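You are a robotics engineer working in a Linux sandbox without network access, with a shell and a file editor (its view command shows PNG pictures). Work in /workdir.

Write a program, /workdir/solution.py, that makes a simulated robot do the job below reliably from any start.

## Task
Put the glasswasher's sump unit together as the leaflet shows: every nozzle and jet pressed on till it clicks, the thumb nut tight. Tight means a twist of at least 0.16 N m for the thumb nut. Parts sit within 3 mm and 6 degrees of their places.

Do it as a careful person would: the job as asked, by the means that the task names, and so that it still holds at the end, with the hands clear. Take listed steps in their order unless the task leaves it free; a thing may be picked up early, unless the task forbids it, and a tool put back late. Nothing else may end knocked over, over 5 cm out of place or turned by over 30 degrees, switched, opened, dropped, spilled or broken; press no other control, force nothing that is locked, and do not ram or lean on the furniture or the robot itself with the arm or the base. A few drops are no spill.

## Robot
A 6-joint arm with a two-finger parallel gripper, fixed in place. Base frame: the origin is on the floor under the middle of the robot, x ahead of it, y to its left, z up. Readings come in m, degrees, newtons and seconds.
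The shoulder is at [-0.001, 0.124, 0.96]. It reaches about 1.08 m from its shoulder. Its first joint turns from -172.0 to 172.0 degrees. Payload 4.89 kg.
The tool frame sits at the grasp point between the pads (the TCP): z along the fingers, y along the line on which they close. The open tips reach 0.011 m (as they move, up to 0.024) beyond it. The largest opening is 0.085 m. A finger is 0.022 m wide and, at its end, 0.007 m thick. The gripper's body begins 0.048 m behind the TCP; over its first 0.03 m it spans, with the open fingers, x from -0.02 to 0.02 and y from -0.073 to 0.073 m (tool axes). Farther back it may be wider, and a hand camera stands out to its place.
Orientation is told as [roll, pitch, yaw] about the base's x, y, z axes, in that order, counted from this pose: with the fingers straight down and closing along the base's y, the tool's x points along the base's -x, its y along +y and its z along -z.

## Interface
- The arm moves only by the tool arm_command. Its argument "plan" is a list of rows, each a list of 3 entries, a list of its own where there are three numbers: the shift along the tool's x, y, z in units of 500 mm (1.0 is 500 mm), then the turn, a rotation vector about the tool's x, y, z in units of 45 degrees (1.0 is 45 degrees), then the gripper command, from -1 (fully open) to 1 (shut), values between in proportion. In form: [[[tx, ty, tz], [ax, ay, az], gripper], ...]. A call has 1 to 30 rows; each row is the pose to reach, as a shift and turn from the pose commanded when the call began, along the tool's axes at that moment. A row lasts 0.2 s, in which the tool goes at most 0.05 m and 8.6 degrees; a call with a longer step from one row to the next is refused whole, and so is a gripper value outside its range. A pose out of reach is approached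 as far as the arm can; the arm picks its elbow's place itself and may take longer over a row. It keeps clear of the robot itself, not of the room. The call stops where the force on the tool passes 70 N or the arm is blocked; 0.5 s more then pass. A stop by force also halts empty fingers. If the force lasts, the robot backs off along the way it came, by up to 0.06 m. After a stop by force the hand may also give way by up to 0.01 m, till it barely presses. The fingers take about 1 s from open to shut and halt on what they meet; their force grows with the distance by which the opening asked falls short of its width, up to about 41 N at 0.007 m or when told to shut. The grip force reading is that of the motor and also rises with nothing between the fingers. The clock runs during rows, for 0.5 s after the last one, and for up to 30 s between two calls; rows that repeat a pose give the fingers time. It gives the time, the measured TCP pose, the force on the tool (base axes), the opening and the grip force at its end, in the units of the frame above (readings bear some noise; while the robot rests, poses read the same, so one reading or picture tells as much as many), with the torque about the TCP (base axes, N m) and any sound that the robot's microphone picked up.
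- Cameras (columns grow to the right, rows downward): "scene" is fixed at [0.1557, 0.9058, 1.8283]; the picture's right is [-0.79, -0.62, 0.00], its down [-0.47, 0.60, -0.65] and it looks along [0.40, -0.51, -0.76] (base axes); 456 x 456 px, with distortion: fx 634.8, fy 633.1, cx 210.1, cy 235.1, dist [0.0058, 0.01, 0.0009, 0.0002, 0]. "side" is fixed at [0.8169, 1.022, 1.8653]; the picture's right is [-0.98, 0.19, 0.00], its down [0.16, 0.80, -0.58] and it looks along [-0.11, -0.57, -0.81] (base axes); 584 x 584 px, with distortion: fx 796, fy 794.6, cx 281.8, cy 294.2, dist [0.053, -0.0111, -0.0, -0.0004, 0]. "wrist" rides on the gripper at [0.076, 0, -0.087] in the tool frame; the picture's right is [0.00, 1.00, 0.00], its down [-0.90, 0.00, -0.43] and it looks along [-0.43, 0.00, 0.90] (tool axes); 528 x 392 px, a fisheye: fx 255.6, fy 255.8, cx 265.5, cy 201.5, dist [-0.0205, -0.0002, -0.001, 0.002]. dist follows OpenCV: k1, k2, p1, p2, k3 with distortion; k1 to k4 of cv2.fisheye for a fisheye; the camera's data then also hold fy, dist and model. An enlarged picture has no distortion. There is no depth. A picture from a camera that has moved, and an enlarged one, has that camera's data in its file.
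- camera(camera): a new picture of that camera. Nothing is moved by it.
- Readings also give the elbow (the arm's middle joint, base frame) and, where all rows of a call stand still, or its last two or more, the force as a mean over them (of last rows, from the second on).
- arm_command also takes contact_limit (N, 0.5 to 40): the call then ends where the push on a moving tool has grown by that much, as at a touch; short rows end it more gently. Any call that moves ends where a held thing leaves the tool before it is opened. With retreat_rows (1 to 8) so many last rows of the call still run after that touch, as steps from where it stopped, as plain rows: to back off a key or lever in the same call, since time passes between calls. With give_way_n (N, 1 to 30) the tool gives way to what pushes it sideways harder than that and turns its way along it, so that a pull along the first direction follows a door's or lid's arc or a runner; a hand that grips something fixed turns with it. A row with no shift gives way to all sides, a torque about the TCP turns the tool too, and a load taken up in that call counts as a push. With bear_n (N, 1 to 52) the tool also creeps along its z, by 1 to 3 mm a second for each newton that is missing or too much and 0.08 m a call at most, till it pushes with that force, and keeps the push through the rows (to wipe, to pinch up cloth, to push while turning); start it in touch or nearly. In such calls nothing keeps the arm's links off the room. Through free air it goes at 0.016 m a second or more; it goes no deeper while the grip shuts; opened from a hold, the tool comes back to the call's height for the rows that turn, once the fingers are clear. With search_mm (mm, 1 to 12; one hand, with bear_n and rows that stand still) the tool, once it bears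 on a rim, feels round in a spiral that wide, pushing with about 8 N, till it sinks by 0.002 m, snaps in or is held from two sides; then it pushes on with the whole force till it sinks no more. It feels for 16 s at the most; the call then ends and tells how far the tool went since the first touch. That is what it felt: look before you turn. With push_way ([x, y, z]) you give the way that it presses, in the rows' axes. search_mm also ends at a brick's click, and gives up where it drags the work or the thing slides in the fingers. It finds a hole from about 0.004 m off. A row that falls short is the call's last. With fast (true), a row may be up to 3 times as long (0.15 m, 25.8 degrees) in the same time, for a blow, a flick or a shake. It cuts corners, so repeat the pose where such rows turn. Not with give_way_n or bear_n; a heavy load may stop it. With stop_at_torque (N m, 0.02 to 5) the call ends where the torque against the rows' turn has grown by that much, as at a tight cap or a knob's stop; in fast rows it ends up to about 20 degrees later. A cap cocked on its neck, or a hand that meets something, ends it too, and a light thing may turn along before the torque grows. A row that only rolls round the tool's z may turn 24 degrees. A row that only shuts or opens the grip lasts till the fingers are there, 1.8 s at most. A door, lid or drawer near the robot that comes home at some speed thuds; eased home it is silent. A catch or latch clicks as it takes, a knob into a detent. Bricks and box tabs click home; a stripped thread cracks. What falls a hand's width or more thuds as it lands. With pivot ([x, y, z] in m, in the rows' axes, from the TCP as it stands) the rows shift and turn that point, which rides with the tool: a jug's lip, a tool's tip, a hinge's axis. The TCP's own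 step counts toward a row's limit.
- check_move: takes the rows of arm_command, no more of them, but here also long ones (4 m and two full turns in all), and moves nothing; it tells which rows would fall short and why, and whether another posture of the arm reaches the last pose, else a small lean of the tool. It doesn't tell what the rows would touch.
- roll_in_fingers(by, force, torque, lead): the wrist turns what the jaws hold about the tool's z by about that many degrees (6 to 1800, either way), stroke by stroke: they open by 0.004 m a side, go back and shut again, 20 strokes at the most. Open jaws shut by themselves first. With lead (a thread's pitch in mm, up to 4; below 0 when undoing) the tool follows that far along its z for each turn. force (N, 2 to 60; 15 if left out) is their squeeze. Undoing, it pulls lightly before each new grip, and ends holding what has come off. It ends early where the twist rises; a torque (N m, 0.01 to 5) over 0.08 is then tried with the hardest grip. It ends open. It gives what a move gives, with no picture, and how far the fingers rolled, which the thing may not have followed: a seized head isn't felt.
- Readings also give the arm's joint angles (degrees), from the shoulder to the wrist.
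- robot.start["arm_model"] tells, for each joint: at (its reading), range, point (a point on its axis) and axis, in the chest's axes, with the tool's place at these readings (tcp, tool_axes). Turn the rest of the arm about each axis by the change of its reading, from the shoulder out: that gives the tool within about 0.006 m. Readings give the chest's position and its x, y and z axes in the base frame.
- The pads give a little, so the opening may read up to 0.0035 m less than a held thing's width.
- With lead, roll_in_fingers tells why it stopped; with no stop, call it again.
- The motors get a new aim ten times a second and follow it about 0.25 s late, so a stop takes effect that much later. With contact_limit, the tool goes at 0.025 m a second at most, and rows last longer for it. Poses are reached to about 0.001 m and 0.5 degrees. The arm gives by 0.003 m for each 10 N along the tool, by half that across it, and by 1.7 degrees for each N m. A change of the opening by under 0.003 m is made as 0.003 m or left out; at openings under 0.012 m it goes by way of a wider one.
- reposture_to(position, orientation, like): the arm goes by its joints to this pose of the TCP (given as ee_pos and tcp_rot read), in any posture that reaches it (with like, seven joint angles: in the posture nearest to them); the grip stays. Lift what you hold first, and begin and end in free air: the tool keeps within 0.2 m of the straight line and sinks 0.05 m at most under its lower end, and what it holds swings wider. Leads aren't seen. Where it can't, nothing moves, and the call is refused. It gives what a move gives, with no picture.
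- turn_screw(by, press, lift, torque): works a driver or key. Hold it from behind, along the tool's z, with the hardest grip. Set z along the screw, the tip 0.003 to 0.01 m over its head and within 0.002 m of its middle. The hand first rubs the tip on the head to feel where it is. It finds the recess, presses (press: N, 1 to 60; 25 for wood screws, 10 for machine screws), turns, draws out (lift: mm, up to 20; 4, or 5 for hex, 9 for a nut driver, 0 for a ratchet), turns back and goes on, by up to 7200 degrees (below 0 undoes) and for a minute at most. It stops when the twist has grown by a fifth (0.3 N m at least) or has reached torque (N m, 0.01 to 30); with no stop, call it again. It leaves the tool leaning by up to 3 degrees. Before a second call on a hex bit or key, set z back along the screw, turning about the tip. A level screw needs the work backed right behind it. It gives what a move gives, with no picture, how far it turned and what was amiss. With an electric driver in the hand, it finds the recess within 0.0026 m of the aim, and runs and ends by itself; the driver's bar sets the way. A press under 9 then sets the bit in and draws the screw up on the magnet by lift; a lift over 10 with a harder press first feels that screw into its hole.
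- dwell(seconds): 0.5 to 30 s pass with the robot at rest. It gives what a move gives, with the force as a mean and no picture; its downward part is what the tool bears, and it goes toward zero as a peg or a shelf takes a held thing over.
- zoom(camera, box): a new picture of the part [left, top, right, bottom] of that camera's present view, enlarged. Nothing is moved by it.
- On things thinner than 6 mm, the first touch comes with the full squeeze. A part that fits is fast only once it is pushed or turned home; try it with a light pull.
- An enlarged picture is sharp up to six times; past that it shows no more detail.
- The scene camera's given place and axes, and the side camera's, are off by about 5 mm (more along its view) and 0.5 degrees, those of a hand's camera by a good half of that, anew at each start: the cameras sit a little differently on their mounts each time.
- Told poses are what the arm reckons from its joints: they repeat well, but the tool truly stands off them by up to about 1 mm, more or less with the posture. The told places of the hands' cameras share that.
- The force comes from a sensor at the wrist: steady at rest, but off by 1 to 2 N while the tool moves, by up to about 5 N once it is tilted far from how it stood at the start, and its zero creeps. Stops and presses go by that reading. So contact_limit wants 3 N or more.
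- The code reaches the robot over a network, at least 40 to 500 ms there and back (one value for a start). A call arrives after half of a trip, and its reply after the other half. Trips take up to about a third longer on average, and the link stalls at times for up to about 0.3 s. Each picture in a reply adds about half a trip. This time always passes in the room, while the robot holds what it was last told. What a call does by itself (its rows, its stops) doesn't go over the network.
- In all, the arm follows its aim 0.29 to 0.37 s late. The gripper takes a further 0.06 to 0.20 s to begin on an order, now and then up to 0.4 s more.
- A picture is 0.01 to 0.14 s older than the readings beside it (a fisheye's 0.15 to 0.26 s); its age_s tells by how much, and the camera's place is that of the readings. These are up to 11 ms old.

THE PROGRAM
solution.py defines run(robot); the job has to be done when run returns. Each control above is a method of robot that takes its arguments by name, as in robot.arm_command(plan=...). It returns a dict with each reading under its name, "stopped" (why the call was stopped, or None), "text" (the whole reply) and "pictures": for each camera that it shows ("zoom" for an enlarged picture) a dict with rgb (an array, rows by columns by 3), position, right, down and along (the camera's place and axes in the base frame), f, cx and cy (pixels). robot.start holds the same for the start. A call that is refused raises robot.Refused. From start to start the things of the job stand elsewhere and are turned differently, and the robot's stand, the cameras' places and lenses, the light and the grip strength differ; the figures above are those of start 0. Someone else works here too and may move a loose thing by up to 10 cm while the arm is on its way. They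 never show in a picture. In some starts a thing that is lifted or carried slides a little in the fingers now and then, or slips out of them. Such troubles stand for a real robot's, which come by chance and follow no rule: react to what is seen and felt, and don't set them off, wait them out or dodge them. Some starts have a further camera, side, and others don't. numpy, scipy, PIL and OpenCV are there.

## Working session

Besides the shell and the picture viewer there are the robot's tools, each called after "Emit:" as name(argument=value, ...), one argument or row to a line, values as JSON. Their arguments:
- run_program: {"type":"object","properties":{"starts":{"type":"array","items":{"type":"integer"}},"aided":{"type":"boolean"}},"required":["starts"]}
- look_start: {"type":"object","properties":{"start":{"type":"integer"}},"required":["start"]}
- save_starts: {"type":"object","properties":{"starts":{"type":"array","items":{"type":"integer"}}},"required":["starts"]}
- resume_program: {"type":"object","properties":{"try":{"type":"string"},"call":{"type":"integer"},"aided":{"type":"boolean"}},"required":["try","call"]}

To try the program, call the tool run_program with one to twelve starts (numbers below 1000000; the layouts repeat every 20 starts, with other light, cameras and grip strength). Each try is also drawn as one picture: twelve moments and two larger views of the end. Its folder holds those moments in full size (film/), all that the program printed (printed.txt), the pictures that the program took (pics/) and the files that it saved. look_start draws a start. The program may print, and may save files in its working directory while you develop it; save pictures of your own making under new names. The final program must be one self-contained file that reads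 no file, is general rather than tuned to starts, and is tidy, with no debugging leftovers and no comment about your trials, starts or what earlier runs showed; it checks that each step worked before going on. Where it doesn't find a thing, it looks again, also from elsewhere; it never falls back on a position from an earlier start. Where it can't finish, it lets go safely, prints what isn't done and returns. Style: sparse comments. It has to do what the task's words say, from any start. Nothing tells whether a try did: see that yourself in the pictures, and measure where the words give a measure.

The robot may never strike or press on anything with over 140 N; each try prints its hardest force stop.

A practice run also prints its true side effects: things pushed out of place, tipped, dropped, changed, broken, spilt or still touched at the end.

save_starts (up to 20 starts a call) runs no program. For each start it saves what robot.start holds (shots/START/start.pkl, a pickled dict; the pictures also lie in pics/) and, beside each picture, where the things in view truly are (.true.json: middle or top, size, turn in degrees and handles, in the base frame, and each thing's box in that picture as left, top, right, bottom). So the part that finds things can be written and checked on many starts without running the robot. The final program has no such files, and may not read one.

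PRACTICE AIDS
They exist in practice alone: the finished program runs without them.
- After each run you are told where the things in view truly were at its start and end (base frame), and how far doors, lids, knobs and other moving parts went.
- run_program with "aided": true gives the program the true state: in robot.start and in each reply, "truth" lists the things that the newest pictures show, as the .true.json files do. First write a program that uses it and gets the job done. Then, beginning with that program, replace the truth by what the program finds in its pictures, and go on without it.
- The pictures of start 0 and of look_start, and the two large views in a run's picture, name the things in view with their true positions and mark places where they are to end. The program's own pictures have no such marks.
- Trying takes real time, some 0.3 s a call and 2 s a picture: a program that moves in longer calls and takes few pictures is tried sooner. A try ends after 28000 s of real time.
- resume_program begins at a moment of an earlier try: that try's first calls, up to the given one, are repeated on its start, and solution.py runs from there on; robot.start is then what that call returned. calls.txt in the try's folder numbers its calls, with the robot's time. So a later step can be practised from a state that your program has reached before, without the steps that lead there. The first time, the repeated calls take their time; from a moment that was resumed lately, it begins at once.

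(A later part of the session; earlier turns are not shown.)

```bash
cd /workdir; cat src/b_shapes.py src/d_fit.py
```

```text
class Lathe:
    """A solid of revolution: its outline as (radius, height) in mm, about an upright axis at (x, y)."""

    def __init__(self, profile, x=0.0, y=0.0, lowest=0.0):
        self.profile = np.array(profile, float) * MM
        self.origin = np.array([x, y, 0.0]) * MM
        self.lowest = lowest * MM
        cells = np.round(self.profile * 1e4).astype(np.int32)
        body = np.zeros(cells.max(0)[::-1] + 3, np.uint8)
        cv2.fillPoly(body, [cells + [0, 1]], 1)
        self.body = cv2.erode(body, np.ones((3, 3)))

    def moved(self, offset):
        other = copy(self)
        other.origin = self.origin + offset
        return other

    def edges(self, eye):
        """Points and tangents of the rims and flanks that are visible from eye."""
        eye = eye - self.origin
        points, tangents = [], []
        for r, z in self.profile:
            if r > 0:
                a = np.linspace(0, 2 * np.pi, int(np.clip(r / MM * 6, 24, 56)), endpoint=False)
                points.append(np.c_[r * np.cos(a), r * np.sin(a), z + 0 * a])
                tangents.append(np.c_[-np.sin(a), np.cos(a), 0 * a])
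        for (r0, z0), (r1, z1) in zip(self.profile, self.profile[1:]):
            if z0 - z1 > 3.5 * MM:
                cosine = (r0 + (r1 - r0) * (eye[2] - z0) / (z1 - z0)) / max(np.hypot(*eye[:2]), 1e-9)
                for side in (-1, 1) if abs(cosine) < 0.8 else ():
                    a = np.arctan2(eye[1], eye[0]) + side * np.arccos(cosine)
                    ends = np.outer([r0, r1], [np.cos(a), np.sin(a), 0]) + np.outer([z0, z1], UP)
                    line = np.linspace(*ends, int((z0 - z1) / MM) + 2)[1:-1]
                    points.append(line)
                    tangents.append(np.tile(unit(ends[1] - ends[0]), (len(line), 1)))
        points, tangents = np.vstack(points), np.vstack(tangents)
        way = points[:, None] + unit(eye - points)[:, None] * np.geomspace(0.5 * MM, 0.1, 48)[:, None]
        rows = np.clip(way[..., 2] * 1e4 + 1.5, 0, self.body.shape[0] - 1).astype(int)
        columns = np.clip(np.hypot(way[..., 0], way[..., 1]) * 1e4 + 0.5, 0, self.body.shape[1] - 1).astype(int)
        visible = ~self.body[rows, columns].any(1) & (points[:, 2] >= self.lowest)
        return points[visible] + self.origin, tangents[visible]


class Bar:
    """An arm's bar, a box along x, by its length, width and height in mm."""

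    def __init__(self, *size):
        self.length, self.width, self.height = np.array(size) * MM

    def edges(self, eye):
        """Points and tangents of the long edges that are visible from eye, without the stretch at the hub."""
        middle = UP * self.height / 2
        corners = np.array([(0, y * self.width, z * self.height) for y in (-0.5, 0.5) for z in (-0.5, 0.5)])
        corners = corners[((eye - middle - corners) * corners > 0).any(1)] + middle
        along = np.outer([-1, 1], np.linspace(0.026, self.length / 2 - 0.006, 24)).reshape(-1, 1) * [1, 0, 0]
        points = (corners[:, None] + along).reshape(-1, 3)
        return points, np.tile([1.0, 0, 0], (len(points), 1))


def sleeve(radius, height, lowest=0.0):
    return Lathe([(8.5, 1.2), (8.5, height - 1.25), (9.75, height), (radius - 0.65, height),
                  (radius, height - 0.65), (radius, 0.65)], lowest=lowest)


def drum(x, radius, bottom, top):
    return Lathe([(0, top), (radius, top), (radius, bottom), (0, bottom)], x, lowest=bottom + 0.5)


def peg(x, radius, hole, top):
    return Lathe([(0, top), (hole, top), (radius, top - 1.25), (radius, top - 8), (0, top - 8)], x, lowest=top - 2)


def socket(hole, bore, seat):
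    return Lathe([(0, 22), (hole, 22), (bore, 22), (bore, 33.7), (bore + 2, 35.8), (bore + 4.1, 35.6),
                  (bore + 4.5, 18), (0, 18)], *seat[:2] / MM, lowest=20)


PLATE_HALF = (0.105, 0.14)
PLATE_TOP, SOCKET_FLOOR, SOCKET_RIM, SHOULDER, SHAFT_END, SPINDLE_TOP = 0.022, 0.022, 0.036, 0.076, 0.146, 0.158
FILTER_SEAT, PIPE_SEAT = np.array([-0.05, 0.085, 0.0]), np.array([-0.05, -0.085, 0.0])
FILTER_SOCKET, PIPE_SOCKET = [socket(20.3, 25.6, FILTER_SEAT)], [socket(11.4, 16.6, PIPE_SEAT)]
SPINDLE = [Lathe([(0, 157.6), (3.6, 157.6), (5, 155.8), (5, 146), (6.5, 146), (8, 144.4), (8, 76), (0, 76)],
                 lowest=122)]
PLATE = FILTER_SOCKET + PIPE_SOCKET + SPINDLE
WASH_PEGS, RINSE_PEGS = (-115, -60, 60, 115), (-108, -55, 55, 108)
TRAY_FLOOR, TRAY_RIM = 0.006, 0.015
RAILS_HALF, RAIL_HEIGHT = (0.019, 0.01), 0.008
LEAFLET_HALF, LEAFLET_SLOPE = (0.15, 0.21), 52


@dataclass(frozen=True, eq=False)
class Kind:
    """A kind of part. Its colour shows on face, a ring given by two radii and a height in mm.
    The fingers take it where it is width wide, with their tips hold_at above its foot."""
    name: str
    count: int
    colour: str
    face: tuple
    radius: float
    height: float
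    width: float
    hold_at: float
    shape: list
    pegs: tuple = ()
    bar: Bar = None

    def span(self):
        """The radius of the ball that holds the part."""
        return self.bar.length / 2 if self.pegs else np.hypot(self.radius, self.height / 2)

    def flank(self):
        """An arm's shape as it shows from the side."""
        deck = self.bar.height / MM
        pegs = [drum(x, self.shape[1].profile[:, 0].max() / MM, deck, deck + 8) for x in self.pegs]
        return [drum(0, self.radius / MM, 0, self.height / MM), *pegs, self.bar]


PIPE = Kind("overflow pipe", 1, "pitch", (0, 12.5, 50), 0.016, 0.05, 0.032, 0.022,
            [Lathe([(12.5, 0), (12.5, 48.8), (14.8, 50), (16, 47.8), (16, 2)], lowest=1)])
FILTER = Kind("fine filter", 1, "blue", (21.7, 25, 36), 0.025, 0.036, 0.05, 0.018,
              [Lathe([(0, 12), (21.7, 0.9), (21.7, 34.6), (22.9, 36), (24.95, 35.3), (25, 1.5), (0, 0)], lowest=1)])
STRAINER = Kind("scrap strainer", 1, "dotted", (6, 25, 26), 0.025, 0.04, 0.012, 0.028,
                [Lathe([(0, 40), (4.8, 40), (6, 38.8), (6, 26), (25, 26), (25, 24), (21, 24), (21, 1.5), (0, 0)])])
RING = Kind("bearing ring", 2, "white", (9, 16, 5), 0.016, 0.005, 0.032, -0.003, [sleeve(16, 5)])
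WASH_ARM = Kind("wash arm", 1, "grey", (9, 20.4, 24.4), 0.0205, 0.0244, 0.041, 0.01,
                [sleeve(20.45, 24.4, 18)] + [peg(x, 5, 3.1, 26.1) for x in WASH_PEGS], WASH_PEGS, Bar(270, 28, 18))
NOZZLE = Kind("wash nozzle", 4, "yellow", (2.9, 9.3, 15), 0.01, 0.016, 0.0195, 0.002,
              [Lathe([(0, 16.2), (2.9, 16.2), (7, 16), (9.65, 12), (9.65, 0), (5.5, 0), (0, 0)])])
BUSH = Kind("spacer bush", 1, "brass", (9, 13, 16), 0.013, 0.016, 0.026, 0.003, [sleeve(12.95, 16)])
RINSE_ARM = Kind("rinse arm", 1, "white", (9, 15.5, 20), 0.0155, 0.02, 0.031, 0.004,
                 [sleeve(15.5, 20, 14)] + [peg(x, 3.5, 1.6, 22.1) for x in RINSE_PEGS], RINSE_PEGS, Bar(250, 16, 14))
NUT = Kind("thumb nut", 1, "black", (0, 16.4, 19), 0.017, 0.02, 0.033, 0.004,
           [Lathe([(0, 20), (14, 20), (16.6, 16.9), (16.6, 0), (5.5, 0), (0, 0)])])
JET = Kind("rinse jet", 4, "red", (1.4, 7, 15), 0.0075, 0.016, 0.0145, 0.002,
           [Lathe([(0, 16.2), (1.4, 16.2), (4.5, 16), (7.2, 12), (7.2, 0), (4, 0), (0, 0)])])
KINDS = (PIPE, FILTER, STRAINER, RING, WASH_ARM, NOZZLE, BUSH, RINSE_ARM, NUT, JET)
EITHER_WAY_UP = (PIPE, RING, BUSH)


@dataclass(frozen=True, eq=False)
class Seat:
    """Where a part goes, in the axes of its carrier (None for the plate).
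    The guide is the socket, spindle or peg that takes it, and begins mouth above the seat.
    Till it is pressed or screwed home, the part stands proud of the seat.
    An arm tips on the spindle by sag degrees when one of its pegs is pushed."""
    kind: Kind
    carrier: Kind
    offset: np.ndarray
    mouth: float
    guide: list
    proud: float = 0.0
    yaw: float = 0.0
    sag: float = 0.0


def on_spindle(kind, height, **more):
    return Seat(kind, None, UP * height, SPINDLE_TOP - height, SPINDLE, **more)


def on_pegs(kind, arm, height, sag):
    return [Seat(kind, arm, np.array([arm.pegs[k] * MM, 0, height]), 0.008, [arm.shape[k + 1]], proud=0.008,
                 sag=sag * np.sign(arm.pegs[k])) for k in (1, 2, 0, 3)]


LEAFLET = [Seat(PIPE, None, PIPE_SEAT + UP * SOCKET_FLOOR, 0.014, PIPE_SOCKET),
           Seat(FILTER, None, FILTER_SEAT + UP * SOCKET_FLOOR, 0.014, FILTER_SOCKET),
           Seat(STRAINER, FILTER, UP * 0.012, 0.024, FILTER.shape),
           on_spindle(RING, SHOULDER),
           on_spindle(WASH_ARM, 0.081, yaw=90),
           *on_pegs(NOZZLE, WASH_ARM, 0.018, 4.5),
           on_spindle(BUSH, 0.105),
           on_spindle(RINSE_ARM, 0.121),
           on_spindle(RING, 0.141),
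           on_spindle(NUT, SHAFT_END, proud=0.008),
           *on_pegs(JET, RINSE_ARM, 0.014, 4.2)]
THREAD_PITCH, NUT_TORQUE, HARDEST_PRESS = 0.0015, 0.28, 52


@dataclass(eq=False)
class Pose:
    """The middle of a thing's foot, its axes as columns, and the share of its edges that a picture bore out."""
    at: np.ndarray
    axes: np.ndarray
    quality: float = 0.0

    def point(self, offset):
        return self.at + np.asarray(offset) @ self.axes.T

    def shifted(self, offset):
        return Pose(self.point(offset), self.axes, self.quality)

    def raised(self, by):
        return Pose(self.at + UP * by, self.axes, self.quality)

    def at_height(self, z):
        return self.raised(z - self.at[2])

    def turned(self, pivot, rotation, shift=0.0):
        return Pose(pivot + rotation @ (self.at - pivot) + shift, rotation @ self.axes, self.quality)

    def towards(self, other, share):
        rotation = Rotation.from_matrix(other.axes @ self.axes.T).as_rotvec()
        return self.turned(self.at, turn(rotation * share), (other.at - self.at) * share)

    def swung(self, pivot, yaw):
        return self.turned(pivot, level(yaw))

    def __matmul__(self, other):
        return Pose(self.point(other.at), self.axes @ other.axes, other.quality)

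    def inverse(self):
        return Pose(-self.at @ self.axes, self.axes.T)
def outline(view, shape, pose, margin=2):
    """The shape's visible edges: their points in the room, their pixels and their normals in the picture."""
    parts = [lathe.edges((view.eye - pose.at) @ pose.axes) for lathe in shape]
    points = pose.point(np.vstack([p for p, _ in parts]))
    pixels = view.project(points)
    along = unit(view.project(points + 1e-5 * np.vstack([t for _, t in parts]) @ pose.axes.T) - pixels)
    shown = view.shows(pixels, margin)
    return points[shown], pixels[shown], np.c_[along[:, 1], -along[:, 0]][shown]


def edge_field(image):
    """The direction of the edge at each pixel, as a doubled angle, weighted from 0 to 1 by its contrast."""
    image = np.log(image + 15)
    gx, gy = (cv2.Sobel(image, cv2.CV_32F, *order) / 8 for order in ((1, 0), (0, 1)))
    field = np.dstack([(gx * gx - gy * gy).sum(2), 2 * (gx * gy).sum(2)])
    size = np.sqrt(np.linalg.norm(field, axis=2, keepdims=True)) + 1e-6
    return field / (size * (size + 0.04))


def matches(view, shape, pose, search):
    """How well the outline matches the picture for each shift, in pixels, up to about search."""
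    points, pixels, normals = outline(view, shape, pose)
    if len(points) < 20:
        return np.zeros((1, 1), np.float32), pose.at
    middle = points.mean(0)
    span = int(np.clip(search * view.focal[0] / ((middle - view.eye) @ view.axes[2]), 2, 160))
    field = np.pad(view.edges, ((span, span + 1), (span, span + 1), (0, 0)))
    score = np.zeros((2 * span + 1, 2 * span + 1), np.float32)
    for (u, v), (nx, ny) in zip(np.round(pixels).astype(int), normals):
        score += field[v:v + 2 * span + 1, u:u + 2 * span + 1] @ np.float32([nx * nx - ny * ny, 2 * nx * ny])
    return score / len(points), middle


def agreement(view, shape, pose):
    """A stricter measure of a fit's quality, which heeds the directions of the edges."""
    return 2 * matches(view, shape, pose, 0)[0].max()


def slide(view, shape, pose, search):
    """The pose at the same height, within search, whose outline best matches the picture."""
    score, middle = matches(view, shape, pose, search)
    shift = np.array(np.unravel_index(score.argmax(), score.shape))[::-1] - len(score) // 2
    at = pose.at + view.at_height(view.ray(view.project(middle) + shift), middle[2]) - middle
    return Pose(at, pose.axes, score.max())


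def nearest_edges(view, pixels, normals, reach):
    """How far along each normal the picture has an edge, and how clear it is, from 0 to 1."""
    steps = np.arange(-reach - 1, reach + 1.1, 0.5)
    line = pixels[:, None] + steps[:, None] * normals[:, None]
    sideways = (normals[:, ::-1] * [1, -1])[:, None]
    profile = np.mean([sample(view.smooth, line + s * sideways) for s in (-1.5, 0, 1.5)], 0)
    slope = np.linalg.norm(profile[:, 2:] - profile[:, :-2], axis=2)
    before, here, after, steps = slope[:, :-2], slope[:, 1:-1], slope[:, 2:], steps[2:-2]
    peaks = here * (here >= before) * (here > after)
    nearest = np.arange(len(pixels)), np.argmax(np.sqrt(peaks) * np.exp(-0.5 * (steps / reach) ** 2), 1)
    fine = (before - after)[nearest] / np.minimum((before - 2 * here + after)[nearest], -1e-6)
    return steps[nearest[1]] + 0.25 * np.clip(fine, -1, 1), np.clip((peaks[nearest] - 1.5) / 3, 0, 1)


def fit(view, shape, pose, search=0.006, rise=0.0, sway=0.0, spin=0.0):
    """Refines a pose on a picture's edges; rise (m), sway and spin (degrees) say how unsure the rest of it is."""
    if search:
        pose = slide(view, shape, pose, search)
    doubt = np.maximum([0.01, 0.01, rise, *np.radians([sway, sway, spin])], 1e-7)
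    moved = np.zeros(6)
    for reach in (5, 4, 3, 2, 2, 2):
        points, pixels, normals = outline(view, shape, pose, reach + 2)
        if len(points) < 20:
            return Pose(pose.at, pose.axes)
        offsets, clear = nearest_edges(view, pixels, normals, reach)
        pivot = pose.point(UP * ((points.mean(0) - pose.at) @ pose.axes[:, 2]))
        nudges = [*np.eye(3), *(np.cross(axis, points - pivot) for axis in np.eye(3))]
        slopes = np.stack([((view.project(points + 1e-6 * n) - pixels) * normals).sum(1) for n in nudges], 1) * 1e6
        step = np.zeros(6)
        for _ in range(5):
            weights = 0.2 * clear / (1 + ((offsets - slopes @ step) / (0.3 * reach)) ** 2) ** 2
            step = np.linalg.solve(slopes.T * weights @ slopes + np.diag(doubt ** -2),
                                   slopes.T * weights @ offsets - moved / doubt ** 2)
        moved += step
        pose = pose.turned(pivot, turn(step[3:]), step[:3])
        pose.quality = np.mean(clear * (np.abs(offsets - slopes @ step) < 1.2))
    return pose


def best(poses):
    return max(poses, key=lambda pose: pose.quality)


def best_fit(view, shape, guesses, search, **doubts):
    """The best fit from several guesses."""
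    rough = sorted((slide(view, shape, guess, search) for guess in guesses), key=lambda pose: -pose.quality)
    return best(fit(view, shape, pose, 0, **doubts) for pose in rough[:10])


def fit_bar(view, shape, pose, rise):
    """Fits an arm that may be tipped, turned, and up to rise higher or lower: first its hub, then its pegs."""
    tops = [lathe.origin + UP * lathe.profile[:, 1].max() for lathe in shape]
    pitch, yaw = np.radians(np.mgrid[-16:16:0.7, -12:12:0.3].reshape(2, -1))
    turns = turn(np.c_[0 * yaw, pitch, yaw] @ pose.axes.T)
    found = []
    for _ in range(2):
        pose = best_fit(view, shape[:1], [pose.raised(z) for z in np.linspace(-rise, rise, 7)], 0.012 + rise / 2, sway=4)
        hub = pose.point(tops[0])
        shifts = np.arange(-rise, rise, 0.0007)[:, None] * (hub - view.eye) / (hub - view.eye)[2]
        score = 0
        for lathe, top in zip(shape[1:], pose.point(tops[1:])):
            peg_score, _ = matches(view, [lathe], pose, 0.04)
            pixels = view.project(hub + shifts[:, None] + turns @ (top - hub)) - view.project(top)
            score = score + sample(peg_score, pixels + len(peg_score) // 2)
        for k in np.argsort(-score.max(1))[:4]:
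            found.append(fit(view, shape, pose.turned(hub, turns[score[k].argmax()], shifts[k]), 0, 0.003, 2, 2))
        pose = best(found)
    return pose


def dark_discs(view):
    """The middle and the radius, in pixels, of each dark round patch."""
    grey = view.smooth.max(2)
    dark = (grey < 0.38 * cv2.morphologyEx(grey, cv2.MORPH_CLOSE, np.ones((121, 121)))).astype(np.uint8)
    dark = cv2.morphologyEx(dark, cv2.MORPH_OPEN, cv2.getStructuringElement(cv2.MORPH_ELLIPSE, (11, 11)))
    for contour in cv2.findContours(dark, cv2.RETR_EXTERNAL, cv2.CHAIN_APPROX_NONE)[0]:
        middle, radius = cv2.minEnclosingCircle(contour)
        if cv2.contourArea(contour) > 0.65 * np.pi * radius ** 2:
            yield np.array(middle), radius


def find_plate(view):
    """The plate, from the two drain holes whose distance gives its height."""
    plates = []
    discs = list(dark_discs(view))
    for large, large_radius in discs:
        for small, small_radius in discs:
            if 1.3 < large_radius / small_radius < 2.4 and 6 < apart(large, small) / large_radius < 11:
                a, b = (view.at_height(view.ray(pixel), view.eye[2] - 1) - view.eye for pixel in (large, small))
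                axes = level(heading(a - b) - 90)
                hole = view.eye + a * apart(FILTER_SEAT, PIPE_SEAT) / apart(a, b)
                pose = fit(view, PLATE, Pose(hole - axes @ FILTER_SEAT - UP * SOCKET_FLOOR, axes), 0, 0.01, 0, 2)
                plates += [pose] * bool(pose.quality > 0.4)
    return best(plates) if plates else None


def solve_mount(views, plate):
    """The hand camera's error of place and axes, the plate, and the misfit, from views of the spindle."""
    mount, tip = np.zeros(6), plate.point(UP * SHAFT_END)
    for search in (0.01, 0.002):
        sights = []
        for view in views:
            view.remount(mount)
            seen = fit(view, SPINDLE, Pose(tip - UP * SHAFT_END, plate.axes), search, rise=search / 5)
            if seen.quality > 0.35:
                sights.append((view, view.project(seen.point(UP * SHAFT_END))))
        if len(sights) < len(views) - 2:
            return mount, plate, np.inf

        def misfit(x):
            errors = [x[:3] / 0.003, x[3:6] / 0.006]
            for view, pixel in sights:
                view.remount(x[:6])
                errors.append(np.cross(unit(view.ray(pixel)), x[6:] - view.eye) / (0.15 * MM))
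            return np.concatenate(errors)

        result = least_squares(misfit, np.r_[mount, tip], loss="soft_l1", f_scale=2, x_scale=MM)
        mount, tip = result.x[:6], result.x[6:]
    return mount, Pose(tip - UP * SHAFT_END, plate.axes), 0.15 * MM * np.sqrt(np.mean(result.fun[6:] ** 2))
```

```bash
cd /workdir; cat dev/lib.py dev/x_debug.py dev/c.sh dev/edit.py dev/build.sh; cat dev/t_held.py
```

```text
import sys,pickle,glob,json,os; sys.path.insert(0,'/workdir/dev')
exec(''.join(open(f).read() for f in sorted(glob.glob('/workdir/src/*.py'))))
from truth import truth
from sheet import sheet
np.set_printoptions(suppress=True,linewidth=200,precision=4)
def pic(f):
    f=f.rsplit('.',1)[0]; d=json.load(open(f+'.json')); d={k:(np.array(v) if isinstance(v,list) else v) for k,v in d.items()}
    d['rgb']=cv2.imread(f+'.png')[...,::-1].copy(); return d
def draw(view,items,scale=1):
    im=cv2.resize(view.rgb,None,fx=scale,fy=scale,interpolation=cv2.INTER_CUBIC)
    for shape,pose in items:
        for p in outline(view,shape,pose)[1]: cv2.circle(im,tuple(np.round((p*scale+(scale-1)/2)*16).astype(int)),14,(255,0,255),-1,cv2.LINE_AA,4)
    return im
SURVEYS=(0,21,22,23,25,27,28,33,34,35,37,39)
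def survey(s):
    d=pickle.load(open(f'/workdir/runs/007_start{s}/survey.pkl','rb'))
    return [View(t,d['mount']) for t in d['tiles']],Pose(*d['place']),Pose(*d['plate'])
NOTES=[]
def note(*a): NOTES.append(a)
class R: pass
def offline_job(s):
    tiles,place,plate=survey(s); r=R(); r.start=pickle.load(open(f'/workdir/shots/{s%20}/start.pkl','rb')); job=Job(r); job.place=place
    job.room=Room(tiles,place,plate); f=f'/tmp/loose{s}.pkl'
    if not os.path.exists(f):
        L=strongest([p for i,v in enumerate(tiles) for p in spot(v,job.room,place.point([(-0.07,0.17)[i%2],(i//2-1)*0.35,0.0]),0.28)],lambda p:p.pose.at)
        pickle.dump([(KINDS.index(p.kind),p.pose.at,p.pose.axes) for p in L],open(f,'wb'))
    job.loose=[Part(KINDS[k],Pose(a,x)) for k,a,x in pickle.load(open(f,'rb'))]
    return job
import re
class Run:
    def __init__(s,d):
        s.d=d; s.L=open(f'/workdir/runs/{d}/log.txt').read().splitlines()
        calls=[int(l.split()[0]) for l in s.L if re.match(r'\d+ (zoom|camera)$',l)]
        s.files=dict(zip(calls,[f for f in sorted(glob.glob(f'/workdir/runs/{d}/pics/*.png'),key=lambda f:int(f.split('/')[-1].split('_')[0])) if not f.split('/')[-1].startswith('000')]))
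        m=[l for l in s.L if l.startswith('# mount')]
        s.mount=np.array(eval(re.search(r'\[.*\]',m[0])[0])) if m else np.zeros(6)
    def view(s,c): return View(pic(s.files[c]),s.mount)
    def hand(s,c):
        best=None
        for l in s.L:
            if l[0]!='#' and int(l.split()[0])<=c and ' F [' in l: best=l
        v=re.findall(r'\[[^]]*\]',best[best.index(' t='):])
        return Pose(np.array(eval(v[0]))/1000,Rotation.from_euler('xyz',eval(v[1]),degrees=True).as_matrix()@hand_axes(0))
    def notes(s,tag,step=None):
        cur=None;c=0
        for l in s.L:
            if l.startswith('# ----'): cur=l[7:]
            elif l[0]!='#': c=int(l.split()[0])
            elif l.startswith('# '+tag) and step in (None,cur):
                v=[np.array(eval(x)) for x in re.findall(r'\[[^]]*\]',l)]
                yield c,cur,v,l

def show(items,cols=5,size=280,out='/workdir/dev/a.png'):
    ims=[];lab=[]
    for d,a,b in items:
        r=Run(d)
        for c in r.files:
            if a<=c<=b: ims.append(cv2.imread(r.files[c])[::-1,::-1,::-1].copy()); lab.append(f'{d[-2:]}:{c}')
    sheet(ims,out,cols,size,lab)

def job_from_run(d):
    r=Run(d); s=int(d.split('start')[1]); rb=R(); rb.start=pickle.load(open(f'/workdir/shots/{s%20}/start.pkl','rb')); job=Job(rb)
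    f=f'/tmp/job_{d}.pkl'; cs=sorted(r.files)
    c0=next(r.notes('misfit'))[0]; tiles=[r.view(c) for c in [c for c in cs if c>c0][:6]]
    if not os.path.exists(f):
        place=find_workplace([View(pic(f'/workdir/runs/{d}/pics/000_{c}.png')) for c in('scene','wrist')])
        plate=find_plate(View(pic(r.files[cs[0]])))
        _,plate,_=solve_mount([View(pic(r.files[c])) for c in cs[1:] if c<=c0],plate); place.at[2]=plate.at[2]
        room=Room(tiles,place,plate)
        L=strongest([p for i,v in enumerate(tiles) for p in spot(v,room,place.point([(-0.07,0.17)[i%2],(i//2-1)*0.35,0.0]),0.28)],lambda p:p.pose.at)
        pickle.dump(((place.at,place.axes),(plate.at,plate.axes),[(KINDS.index(p.kind),p.pose.at,p.pose.axes) for p in L]),open(f,'wb'))
    place,plate,L=pickle.load(open(f,'rb')); job.place=Pose(*place); job.room=Room(tiles,job.place,Pose(*plate))
    job.loose=[Part(KINDS[k],Pose(a,x)) for k,a,x in L]; job.tiles=tiles
    return r,job
def wide_views(r,a,b):
    out=[]; prev=None
    for l in r.L:
        if l[0]=='#': continue
        c=int(l.split()[0])
        if a<=c<=b and c in r.files and prev not in r.files:
            v=r.view(c)
            if v.rgb.shape[0]/2/v.focal[0]>0.33: out.append((c,v))
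        prev=c
    return out


import pickle, re, time
_LOG = open("log.txt", "w")
def note(*a):
    out = []
    if len(a) == 3 and isinstance(a[1], Pose):
        r = Rotation.from_matrix(a[1].axes @ a[2].axes.T).as_rotvec(degrees=True)
        out = [a[0], f"q={a[1].quality:.2f} at={np.round(a[1].at*1000,1).tolist()} d={np.round((a[1].at-a[2].at)*1000,1).tolist()} r={np.round(r,1).tolist()}"]
    else:
        out = [f"{x*1000:.1f}" if isinstance(x, (float, np.floating)) else str(x) for x in a]
    print("#", *out, file=_LOG, flush=True)

class _Spy:
    def __init__(self, robot):
        self._r, self.start, self.Refused, self.n = robot, robot.start, robot.Refused, 0
    def __getattr__(self, name):
        def call(**k):
            r = getattr(self._r, name)(**k); self.n += 1
            arg = {a: (len(b) if a == "plan" else b) for a, b in k.items() if a not in ("camera", "box")}
            if "ee_pos" in r and name not in ("zoom", "camera"):
                extra = [l for l in r["text"].splitlines() if not re.match(r"(time_s|ee_pos|tcp_rot|contact_force|moment|gripper_width|grip_force|joint angles|elbow|chest)", l)]
                print(self.n, name.replace("arm_command", "mv"), *[f"{a}={b}" for a, b in arg.items()], f"t={r['time_s']:.0f}", np.round(np.array(r["ee_pos"]) * 1000, 1).tolist(), np.round(r["tcp_rot"], 1).tolist(), "F", np.round(r["contact_force"], 1).tolist(), "M", np.round(r["moment"], 2).tolist(), f"w={r['gripper_width']*1000:.1f}", "|", " ".join(extra), file=_LOG, flush=True)
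            else:
                print(self.n, name, file=_LOG, flush=True)
            return r
        return call

_run = run
_Job = Job
_jobs = []
class Job(_Job):
    def __init__(self, robot):
        super().__init__(robot); _jobs.append(self)
def run(robot):
    t = time.process_time()
    try:
        _run(_Spy(robot))
    finally:
        note("mount", _jobs[0].arm.mount.tolist(), "cpu", int(time.process_time() - t))
#!/bin/bash
# usage: c.sh dir fromcall tocall [width]
a=$(grep -n "^$2 " /workdir/runs/$1/log.txt | cut -d: -f1); b=$(grep -n "^$3 " /workdir/runs/$1/log.txt | cut -d: -f1)
/workdir/dev/log.sh $1 $a $((b+2)) ${4:-200}
def sub(p,*pairs):
    s=open(p).read()
    for a,b in pairs:
        assert s.count(a)==1,(p,a,s.count(a))
        s=s.replace(a,b)
    open(p,'w').write(s)
def between(p,a,b,new):
    s=open(p).read(); i=s.index(a); j=s.index(b,i) if b else len(s)
    open(p,'w').write(s[:i]+new+s[j:])
#!/bin/bash
cd /workdir; cat src/*.py "$@" > solution.py; python3 -m py_compile solution.py
from lib import *
ims=[];lab=[]
for s in range(60,70):
    r=Run(f'031_start{s}'); out=[]
    for c,cur,v,l in r.notes('held'):
        kind=next(k for k in KINDS if k.name==cur)
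        if kind not in (JET,NOZZLE) or r.L[r.L.index(l)+1].startswith('# depth'): continue
        hand=r.hand(c); view=r.view(c); g=Pose(hand.point((v[0]-v[1])/1000),np.eye(3))
        a=fit(view,kind.shape,g,0.003,rise=0.0003,sway=2); da=((hand.inverse()@a).at*1000-(v[0]-v[1]))
        q=float(re.search(r'q=(\S+)',l)[1])
        if np.abs(v[1]).max()>1.15:
            print(s,c,cur[-3:],q,v[1],v[2][1],'| fixed',round(a.quality,2),da.round(1),round(tilt(a.axes),1))
            if np.abs(v[1]).max()>2.1: ims.append(draw(view,[(kind.shape,a)]));lab.append(f'{s}:{c}')
sheet(ims,'a.png',4,380,lab)
```

```bash
cd /workdir; cat dev/log.sh; dev/c.sh 031_start61 225 300 170
```

```text
#!/bin/bash
# usage: log.sh dir from to
sed -n "$2,$3p" /workdir/runs/$1/log.txt | grep -v ' zoom$' | sed -e 's/joints allow a turn[^]]*]//' -e 's/mean force: [^]]*]//' -e 's/the force on the tool changed by as much as was asked; the commanded pose now lies on the row.s line, as far along as the tool got/TOUCH/' -e 's/, / /g' -e 's/ plan=/ /' -e 's/contact_limit/lim/' | cut -c1-${4:-260}
225 mv 1 t=406 [658.5 -150.6 754.8] [0.1 -18.1 -29.9] F [0.3 -0.8 1.1] M [0.11 0.08 0.03] w=23.7 |  
226 mv 1 t=407 [658.5 -150.6 754.8] [0.1 -18.1 -29.9] F [0.3 -0.7 0.9] M [0.1 0.07 0.03] w=31.5 |  
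227 mv 3 t=408 [658.2 -150.5 814.8] [0.1 -18.1 -29.9] F [0.1 -0.4 0.1] M [0.03 0.02 0.01] w=31.5 | 
# ---- wash nozzle
228 mv 11 t=412 [734.2 -153.7 992.3] [0.0 -0.1 -2.3] F [-0.2 -0.3 0.3] M [0.05 -0.02 0.0] w=85.1 | 
# scan wash nozzle 1.84 q=0.99 at=[661.6 -151.3 726.1] d=[-0.2 0.1 -7.8] r=[0.1 -0.1 0.0]
# grasp 0 [-0.0 0.0 26.0] 51.2
231 mv 12 t=417 [662.0 -151.7 796.3] [0.1 0.0 -30.0] F [0.1 -0.2 1.0] M [0.01 0.02 0.01] w=33.6 | 
# seen q=0.72 at=[660.5 -151.5 726.3] d=[-1.1 -0.1 0.1] r=[0.0 -0.0 0.0]
233 mv 5 t=419 [661.4 -152.2 772.7] [0.1 0.0 -30.0] F [0.1 -0.3 0.9] M [0.04 0.03 0.01] w=33.6 | 
234 mv 2 t=420 [660.7 -151.2 771.6] [0.1 0.0 -30.0] F [0.5 -0.6 0.8] M [0.07 0.07 0.02] w=33.6 | 
235 mv 7 lim=4 t=423 [660.1 -151.6 752.5] [0.1 0.0 -30.0] F [0.3 -0.3 0.9] M [0.04 0.05 0.0] w=33.6 | 
236 mv 1 t=424 [660.2 -151.5 752.6] [-0.3 0.3 -30.0] F [0.2 -0.2 0.5] M [0.03 0.04 0.0] w=19.6 |  
237 mv 3 t=426 [660.2 -151.4 792.4] [-0.3 0.3 -30.0] F [0.1 -0.2 0.0] M [0.02 0.01 0.0] w=19.6 | 
# room 17.7
238 mv 24 t=432 [699.8 301.7 895.4] [-0.3 0.2 91.7] F [0.0 -0.2 0.7] M [0.02 0.01 0.01] w=0.0 |  heard: thud stopped in row 24: the held thing left the tool; the commande
# RETRY the wash nozzle slipped out of the fingers
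239 mv 4 t=434 [699.7 301.9 925.5] [-0.3 0.2 91.7] F [-0.2 -0.2 0.1] M [0.02 -0.02 -0.01] w=0.0 | 
240 mv 10 t=436 [642.9 216.6 940.2] [0.2 0.2 31.6] F [0.3 0.0 0.3] M [-0.01 0.07 0.0] w=85.1 | 
# inspect wash nozzle q=0.21 at=[694.2 248.8 821.0] d=[-7.2 -3.2 2.0] r=[0.2 -0.4 0.0]
242 mv 17 t=441 [699.8 321.5 940.8] [0.0 0.1 -88.2] F [0.0 -0.7 0.2] M [0.09 -0.01 -0.01] w=85.1 | 
# inspect wash nozzle q=0.22 at=[698.0 251.5 822.9] d=[-3.4 -0.5 4.0] r=[-1.3 2.1 -0.0]
244 mv 2 t=443 [699.7 321.6 940.7] [0.0 0.1 -88.2] F [0.0 -0.5 0.2] M [0.06 -0.01 -0.01] w=85.1 |  
# inspect wash nozzle q=0.22 at=[697.7 248.8 819.0] d=[-3.6 -3.2 0.0] r=[0.2 1.6 -0.0]
# ---- wash nozzle
246 mv 15 t=447 [775.4 299.5 992.0] [-0.1 -0.1 -2.3] F [0.0 -0.1 0.7] M [-0.01 -0.01 0.01] w=85.1 | 
# scan wash nozzle 1.77 q=0.86 at=[705.6 289.9 736.9] d=[-0.2 0.7 9.0] r=[0.0 179.8 1.5]
# grasp
249 mv 18 t=454 [708.9 22.5 877.3] [-0.2 0.0 -88.1] F [0.3 -0.4 0.7] M [0.04 0.06 0.0] w=34.0 | 
250 mv 16 lim=3 t=458 [708.7 22.2 847.4] [-0.2 0.0 -88.1] F [0.4 0.2 0.6] M [-0.04 0.06 0.01] w=34.0 | 
251 mv 1 t=460 [708.7 22.2 847.4] [-0.2 0.0 -88.1] F [0.4 -0.1 0.7] M [0.0 0.06 0.02] w=19.6 |  
252 mv 30 t=467 [764.9 39.5 847.4] [-0.2 0.0 -58.7] F [0.2 -0.3 0.5] M [0.02 0.0 -0.01] w=19.6 | 
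253 mv 22 t=472 [795.7 66.5 847.6] [-0.3 -0.1 -38.2] F [0.3 -0.5 0.5] M [0.03 0.01 0.01] w=19.6 | 
254 mv 1 t=474 [795.7 66.5 847.6] [-0.2 -0.1 -38.3] F [0.1 -0.3 0.3] M [0.04 0.02 0.0] w=23.2 |  
255 mv 1 t=475 [795.7 66.5 847.6] [-0.3 -0.1 -38.3] F [-0.2 -0.1 0.2] M [0.0 -0.02 0.01] w=31.3 |  
256 mv 2 t=476 [795.7 66.5 876.9] [-0.2 -0.1 -38.3] F [0.5 -0.2 0.0] M [0.01 0.08 -0.01] w=31.3 | 
# grasp
# RETRY there is no room to take the wash nozzle
257 mv 4 t=478 [795.8 66.4 907.6] [-0.3 0.0 -38.3] F [0.3 0.2 0.0] M [-0.03 0.05 -0.01] w=31.3 | 
# ---- wash nozzle
258 mv 10 t=481 [871.2 63.7 992.1] [-0.3 0.0 -2.3] F [0.2 0.2 0.4] M [-0.04 0.04 -0.02] w=85.1 | 
260 mv 5 t=484 [925.6 -0.6 991.8] [-0.2 0.0 -2.4] F [0.3 0.1 0.5] M [-0.01 0.06 -0.01] w=85.1 | 
# scan wash nozzle 1.17 q=0.61 at=[705.3 289.0 736.3] d=[3.6 -7.8 8.3] r=[0.0 -179.9 0.3]
263 mv 3 t=487 [919.4 -48.3 991.7] [-0.1 0.0 -2.4] F [0.2 0.5 -0.3] M [-0.09 0.05 -0.01] w=85.1 | 
265 mv 9 t=491 [901.4 195.7 992.5] [-0.1 0.1 -2.4] F [0.1 -0.1 0.1] M [0.01 0.02 0.0] w=85.1 | 
# scan wash nozzle 1.39 q=0.77 at=[705.9 289.6 736.3] d=[1.5 -1.9 8.3] r=[-0.0 -180.0 -1.7]
# grasp
# RETRY there is no room to take the wash nozzle
268 mv 5 t=498 [891.5 194.1 1022.1] [-0.1 0.1 -2.4] F [0.5 0.0 0.3] M [-0.01 0.08 -0.01] w=85.1 | 
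# ---- wash nozzle
269 mv 8 t=500 [871.8 63.7 992.1] [-0.1 0.1 -2.3] F [0.2 0.0 0.3] M [0.0 0.02 0.01] w=85.1 | 
271 mv 5 t=502 [925.7 -0.7 992.4] [-0.1 0.0 -2.4] F [0.2 0.1 0.2] M [-0.02 0.04 -0.01] w=85.1 | 
# scan wash nozzle 0.98 q=0.62 at=[706.0 288.0 737.7] d=[4.4 -9.9 9.7] r=[-59.6 164.7 5.1]
274 mv 3 t=506 [918.9 -48.5 991.9] [-0.1 0.0 -2.4] F [-0.1 0.3 0.3] M [-0.05 0.02 0.0] w=85.1 | 
276 mv 9 t=509 [901.2 196.7 991.8] [-0.1 0.1 -2.3] F [0.4 -0.2 0.2] M [0.01 0.06 0.0] w=85.1 | 
# scan wash nozzle 1.18 q=0.76 at=[705.6 289.6 736.3] d=[1.2 -1.9 8.3] r=[-0.0 -179.8 -1.4]
279 mv 11 t=514 [679.8 -39.3 992.5] [-0.1 -0.1 -2.3] F [0.4 0.0 0.3] M [0.0 0.07 0.0] w=85.1 | 
# scan wash nozzle 0.88 q=0.32 at=[483.9 -144.8 732.8] d=[9.8 -16.8 4.9] r=[-84.8 78.7 62.8]
282 mv 11 t=519 [878.1 266.5 992.1] [-0.1 0.2 -2.4] F [0.1 -0.3 -0.2] M [0.02 0.02 0.02] w=85.1 | 
# scan wash nozzle 1.17 q=0.84 at=[705.6 289.3 736.2] d=[1.5 -1.1 8.2] r=[-0.0 -179.7 -0.6]
285 mv 11 t=525 [645.9 -9.7 991.8] [-0.1 0.0 -2.3] F [0.2 0.3 0.0] M [-0.04 0.03 0.0] w=85.1 | 
# scan wash nozzle 1.00 q=0.55 at=[705.6 289.9 737.5] d=[-3.0 -8.0 9.6] r=[-151.8 88.0 5.0]
288 mv 7 t=530 [689.7 220.6 991.9] [-0.1 0.2 -2.3] F [-0.2 -0.5 0.0] M [0.07 -0.04 0.0] w=85.1 | 
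# scan wash nozzle 1.29 q=0.77 at=[705.5 290.6 736.5] d=[-1.6 -0.7 8.5] r=[0.0 179.3 1.2]
# grasp
# RETRY there is no room to take the wash nozzle
291 mv 4 t=535 [690.2 220.5 1022.5] [-0.1 0.1 -2.4] F [0.1 -0.1 -0.3] M [-0.01 0.02 -0.02] w=85.1 | 
# ---- wash nozzle
292 mv 10 t=538 [871.5 63.8 992.3] [-0.1 0.1 -2.3] F [0.2 -0.2 0.3] M [0.02 0.03 0.01] w=85.1 | 
294 mv 5 t=540 [925.2 -0.7 992.2] [-0.1 0.1 -2.4] F [0.0 0.0 0.2] M [0.0 0.01 0.0] w=85.1 | 
# scan wash nozzle 0.75 q=0.58 at=[705.6 288.9 736.2] d=[2.9 -7.9 8.3] r=[-0.0 -179.9 -1.2]
297 mv 3 t=544 [919.4 -47.8 992.0] [-0.1 0.0 -2.4] F [0.1 0.5 0.0] M [-0.07 0.02 0.0] w=85.1 | 
299 mv 9 t=547 [901.0 196.7 992.2] [-0.1 0.1 -2.3] F [-0.1 -0.3 -0.1] M [0.03 -0.02 0.0] w=85.1 | 
# scan wash nozzle 0.97 q=0.75 at=[705.9 289.4 736.3] d=[1.5 -2.1 8.3] r=[-0.0 -179.8 -1.3]
```

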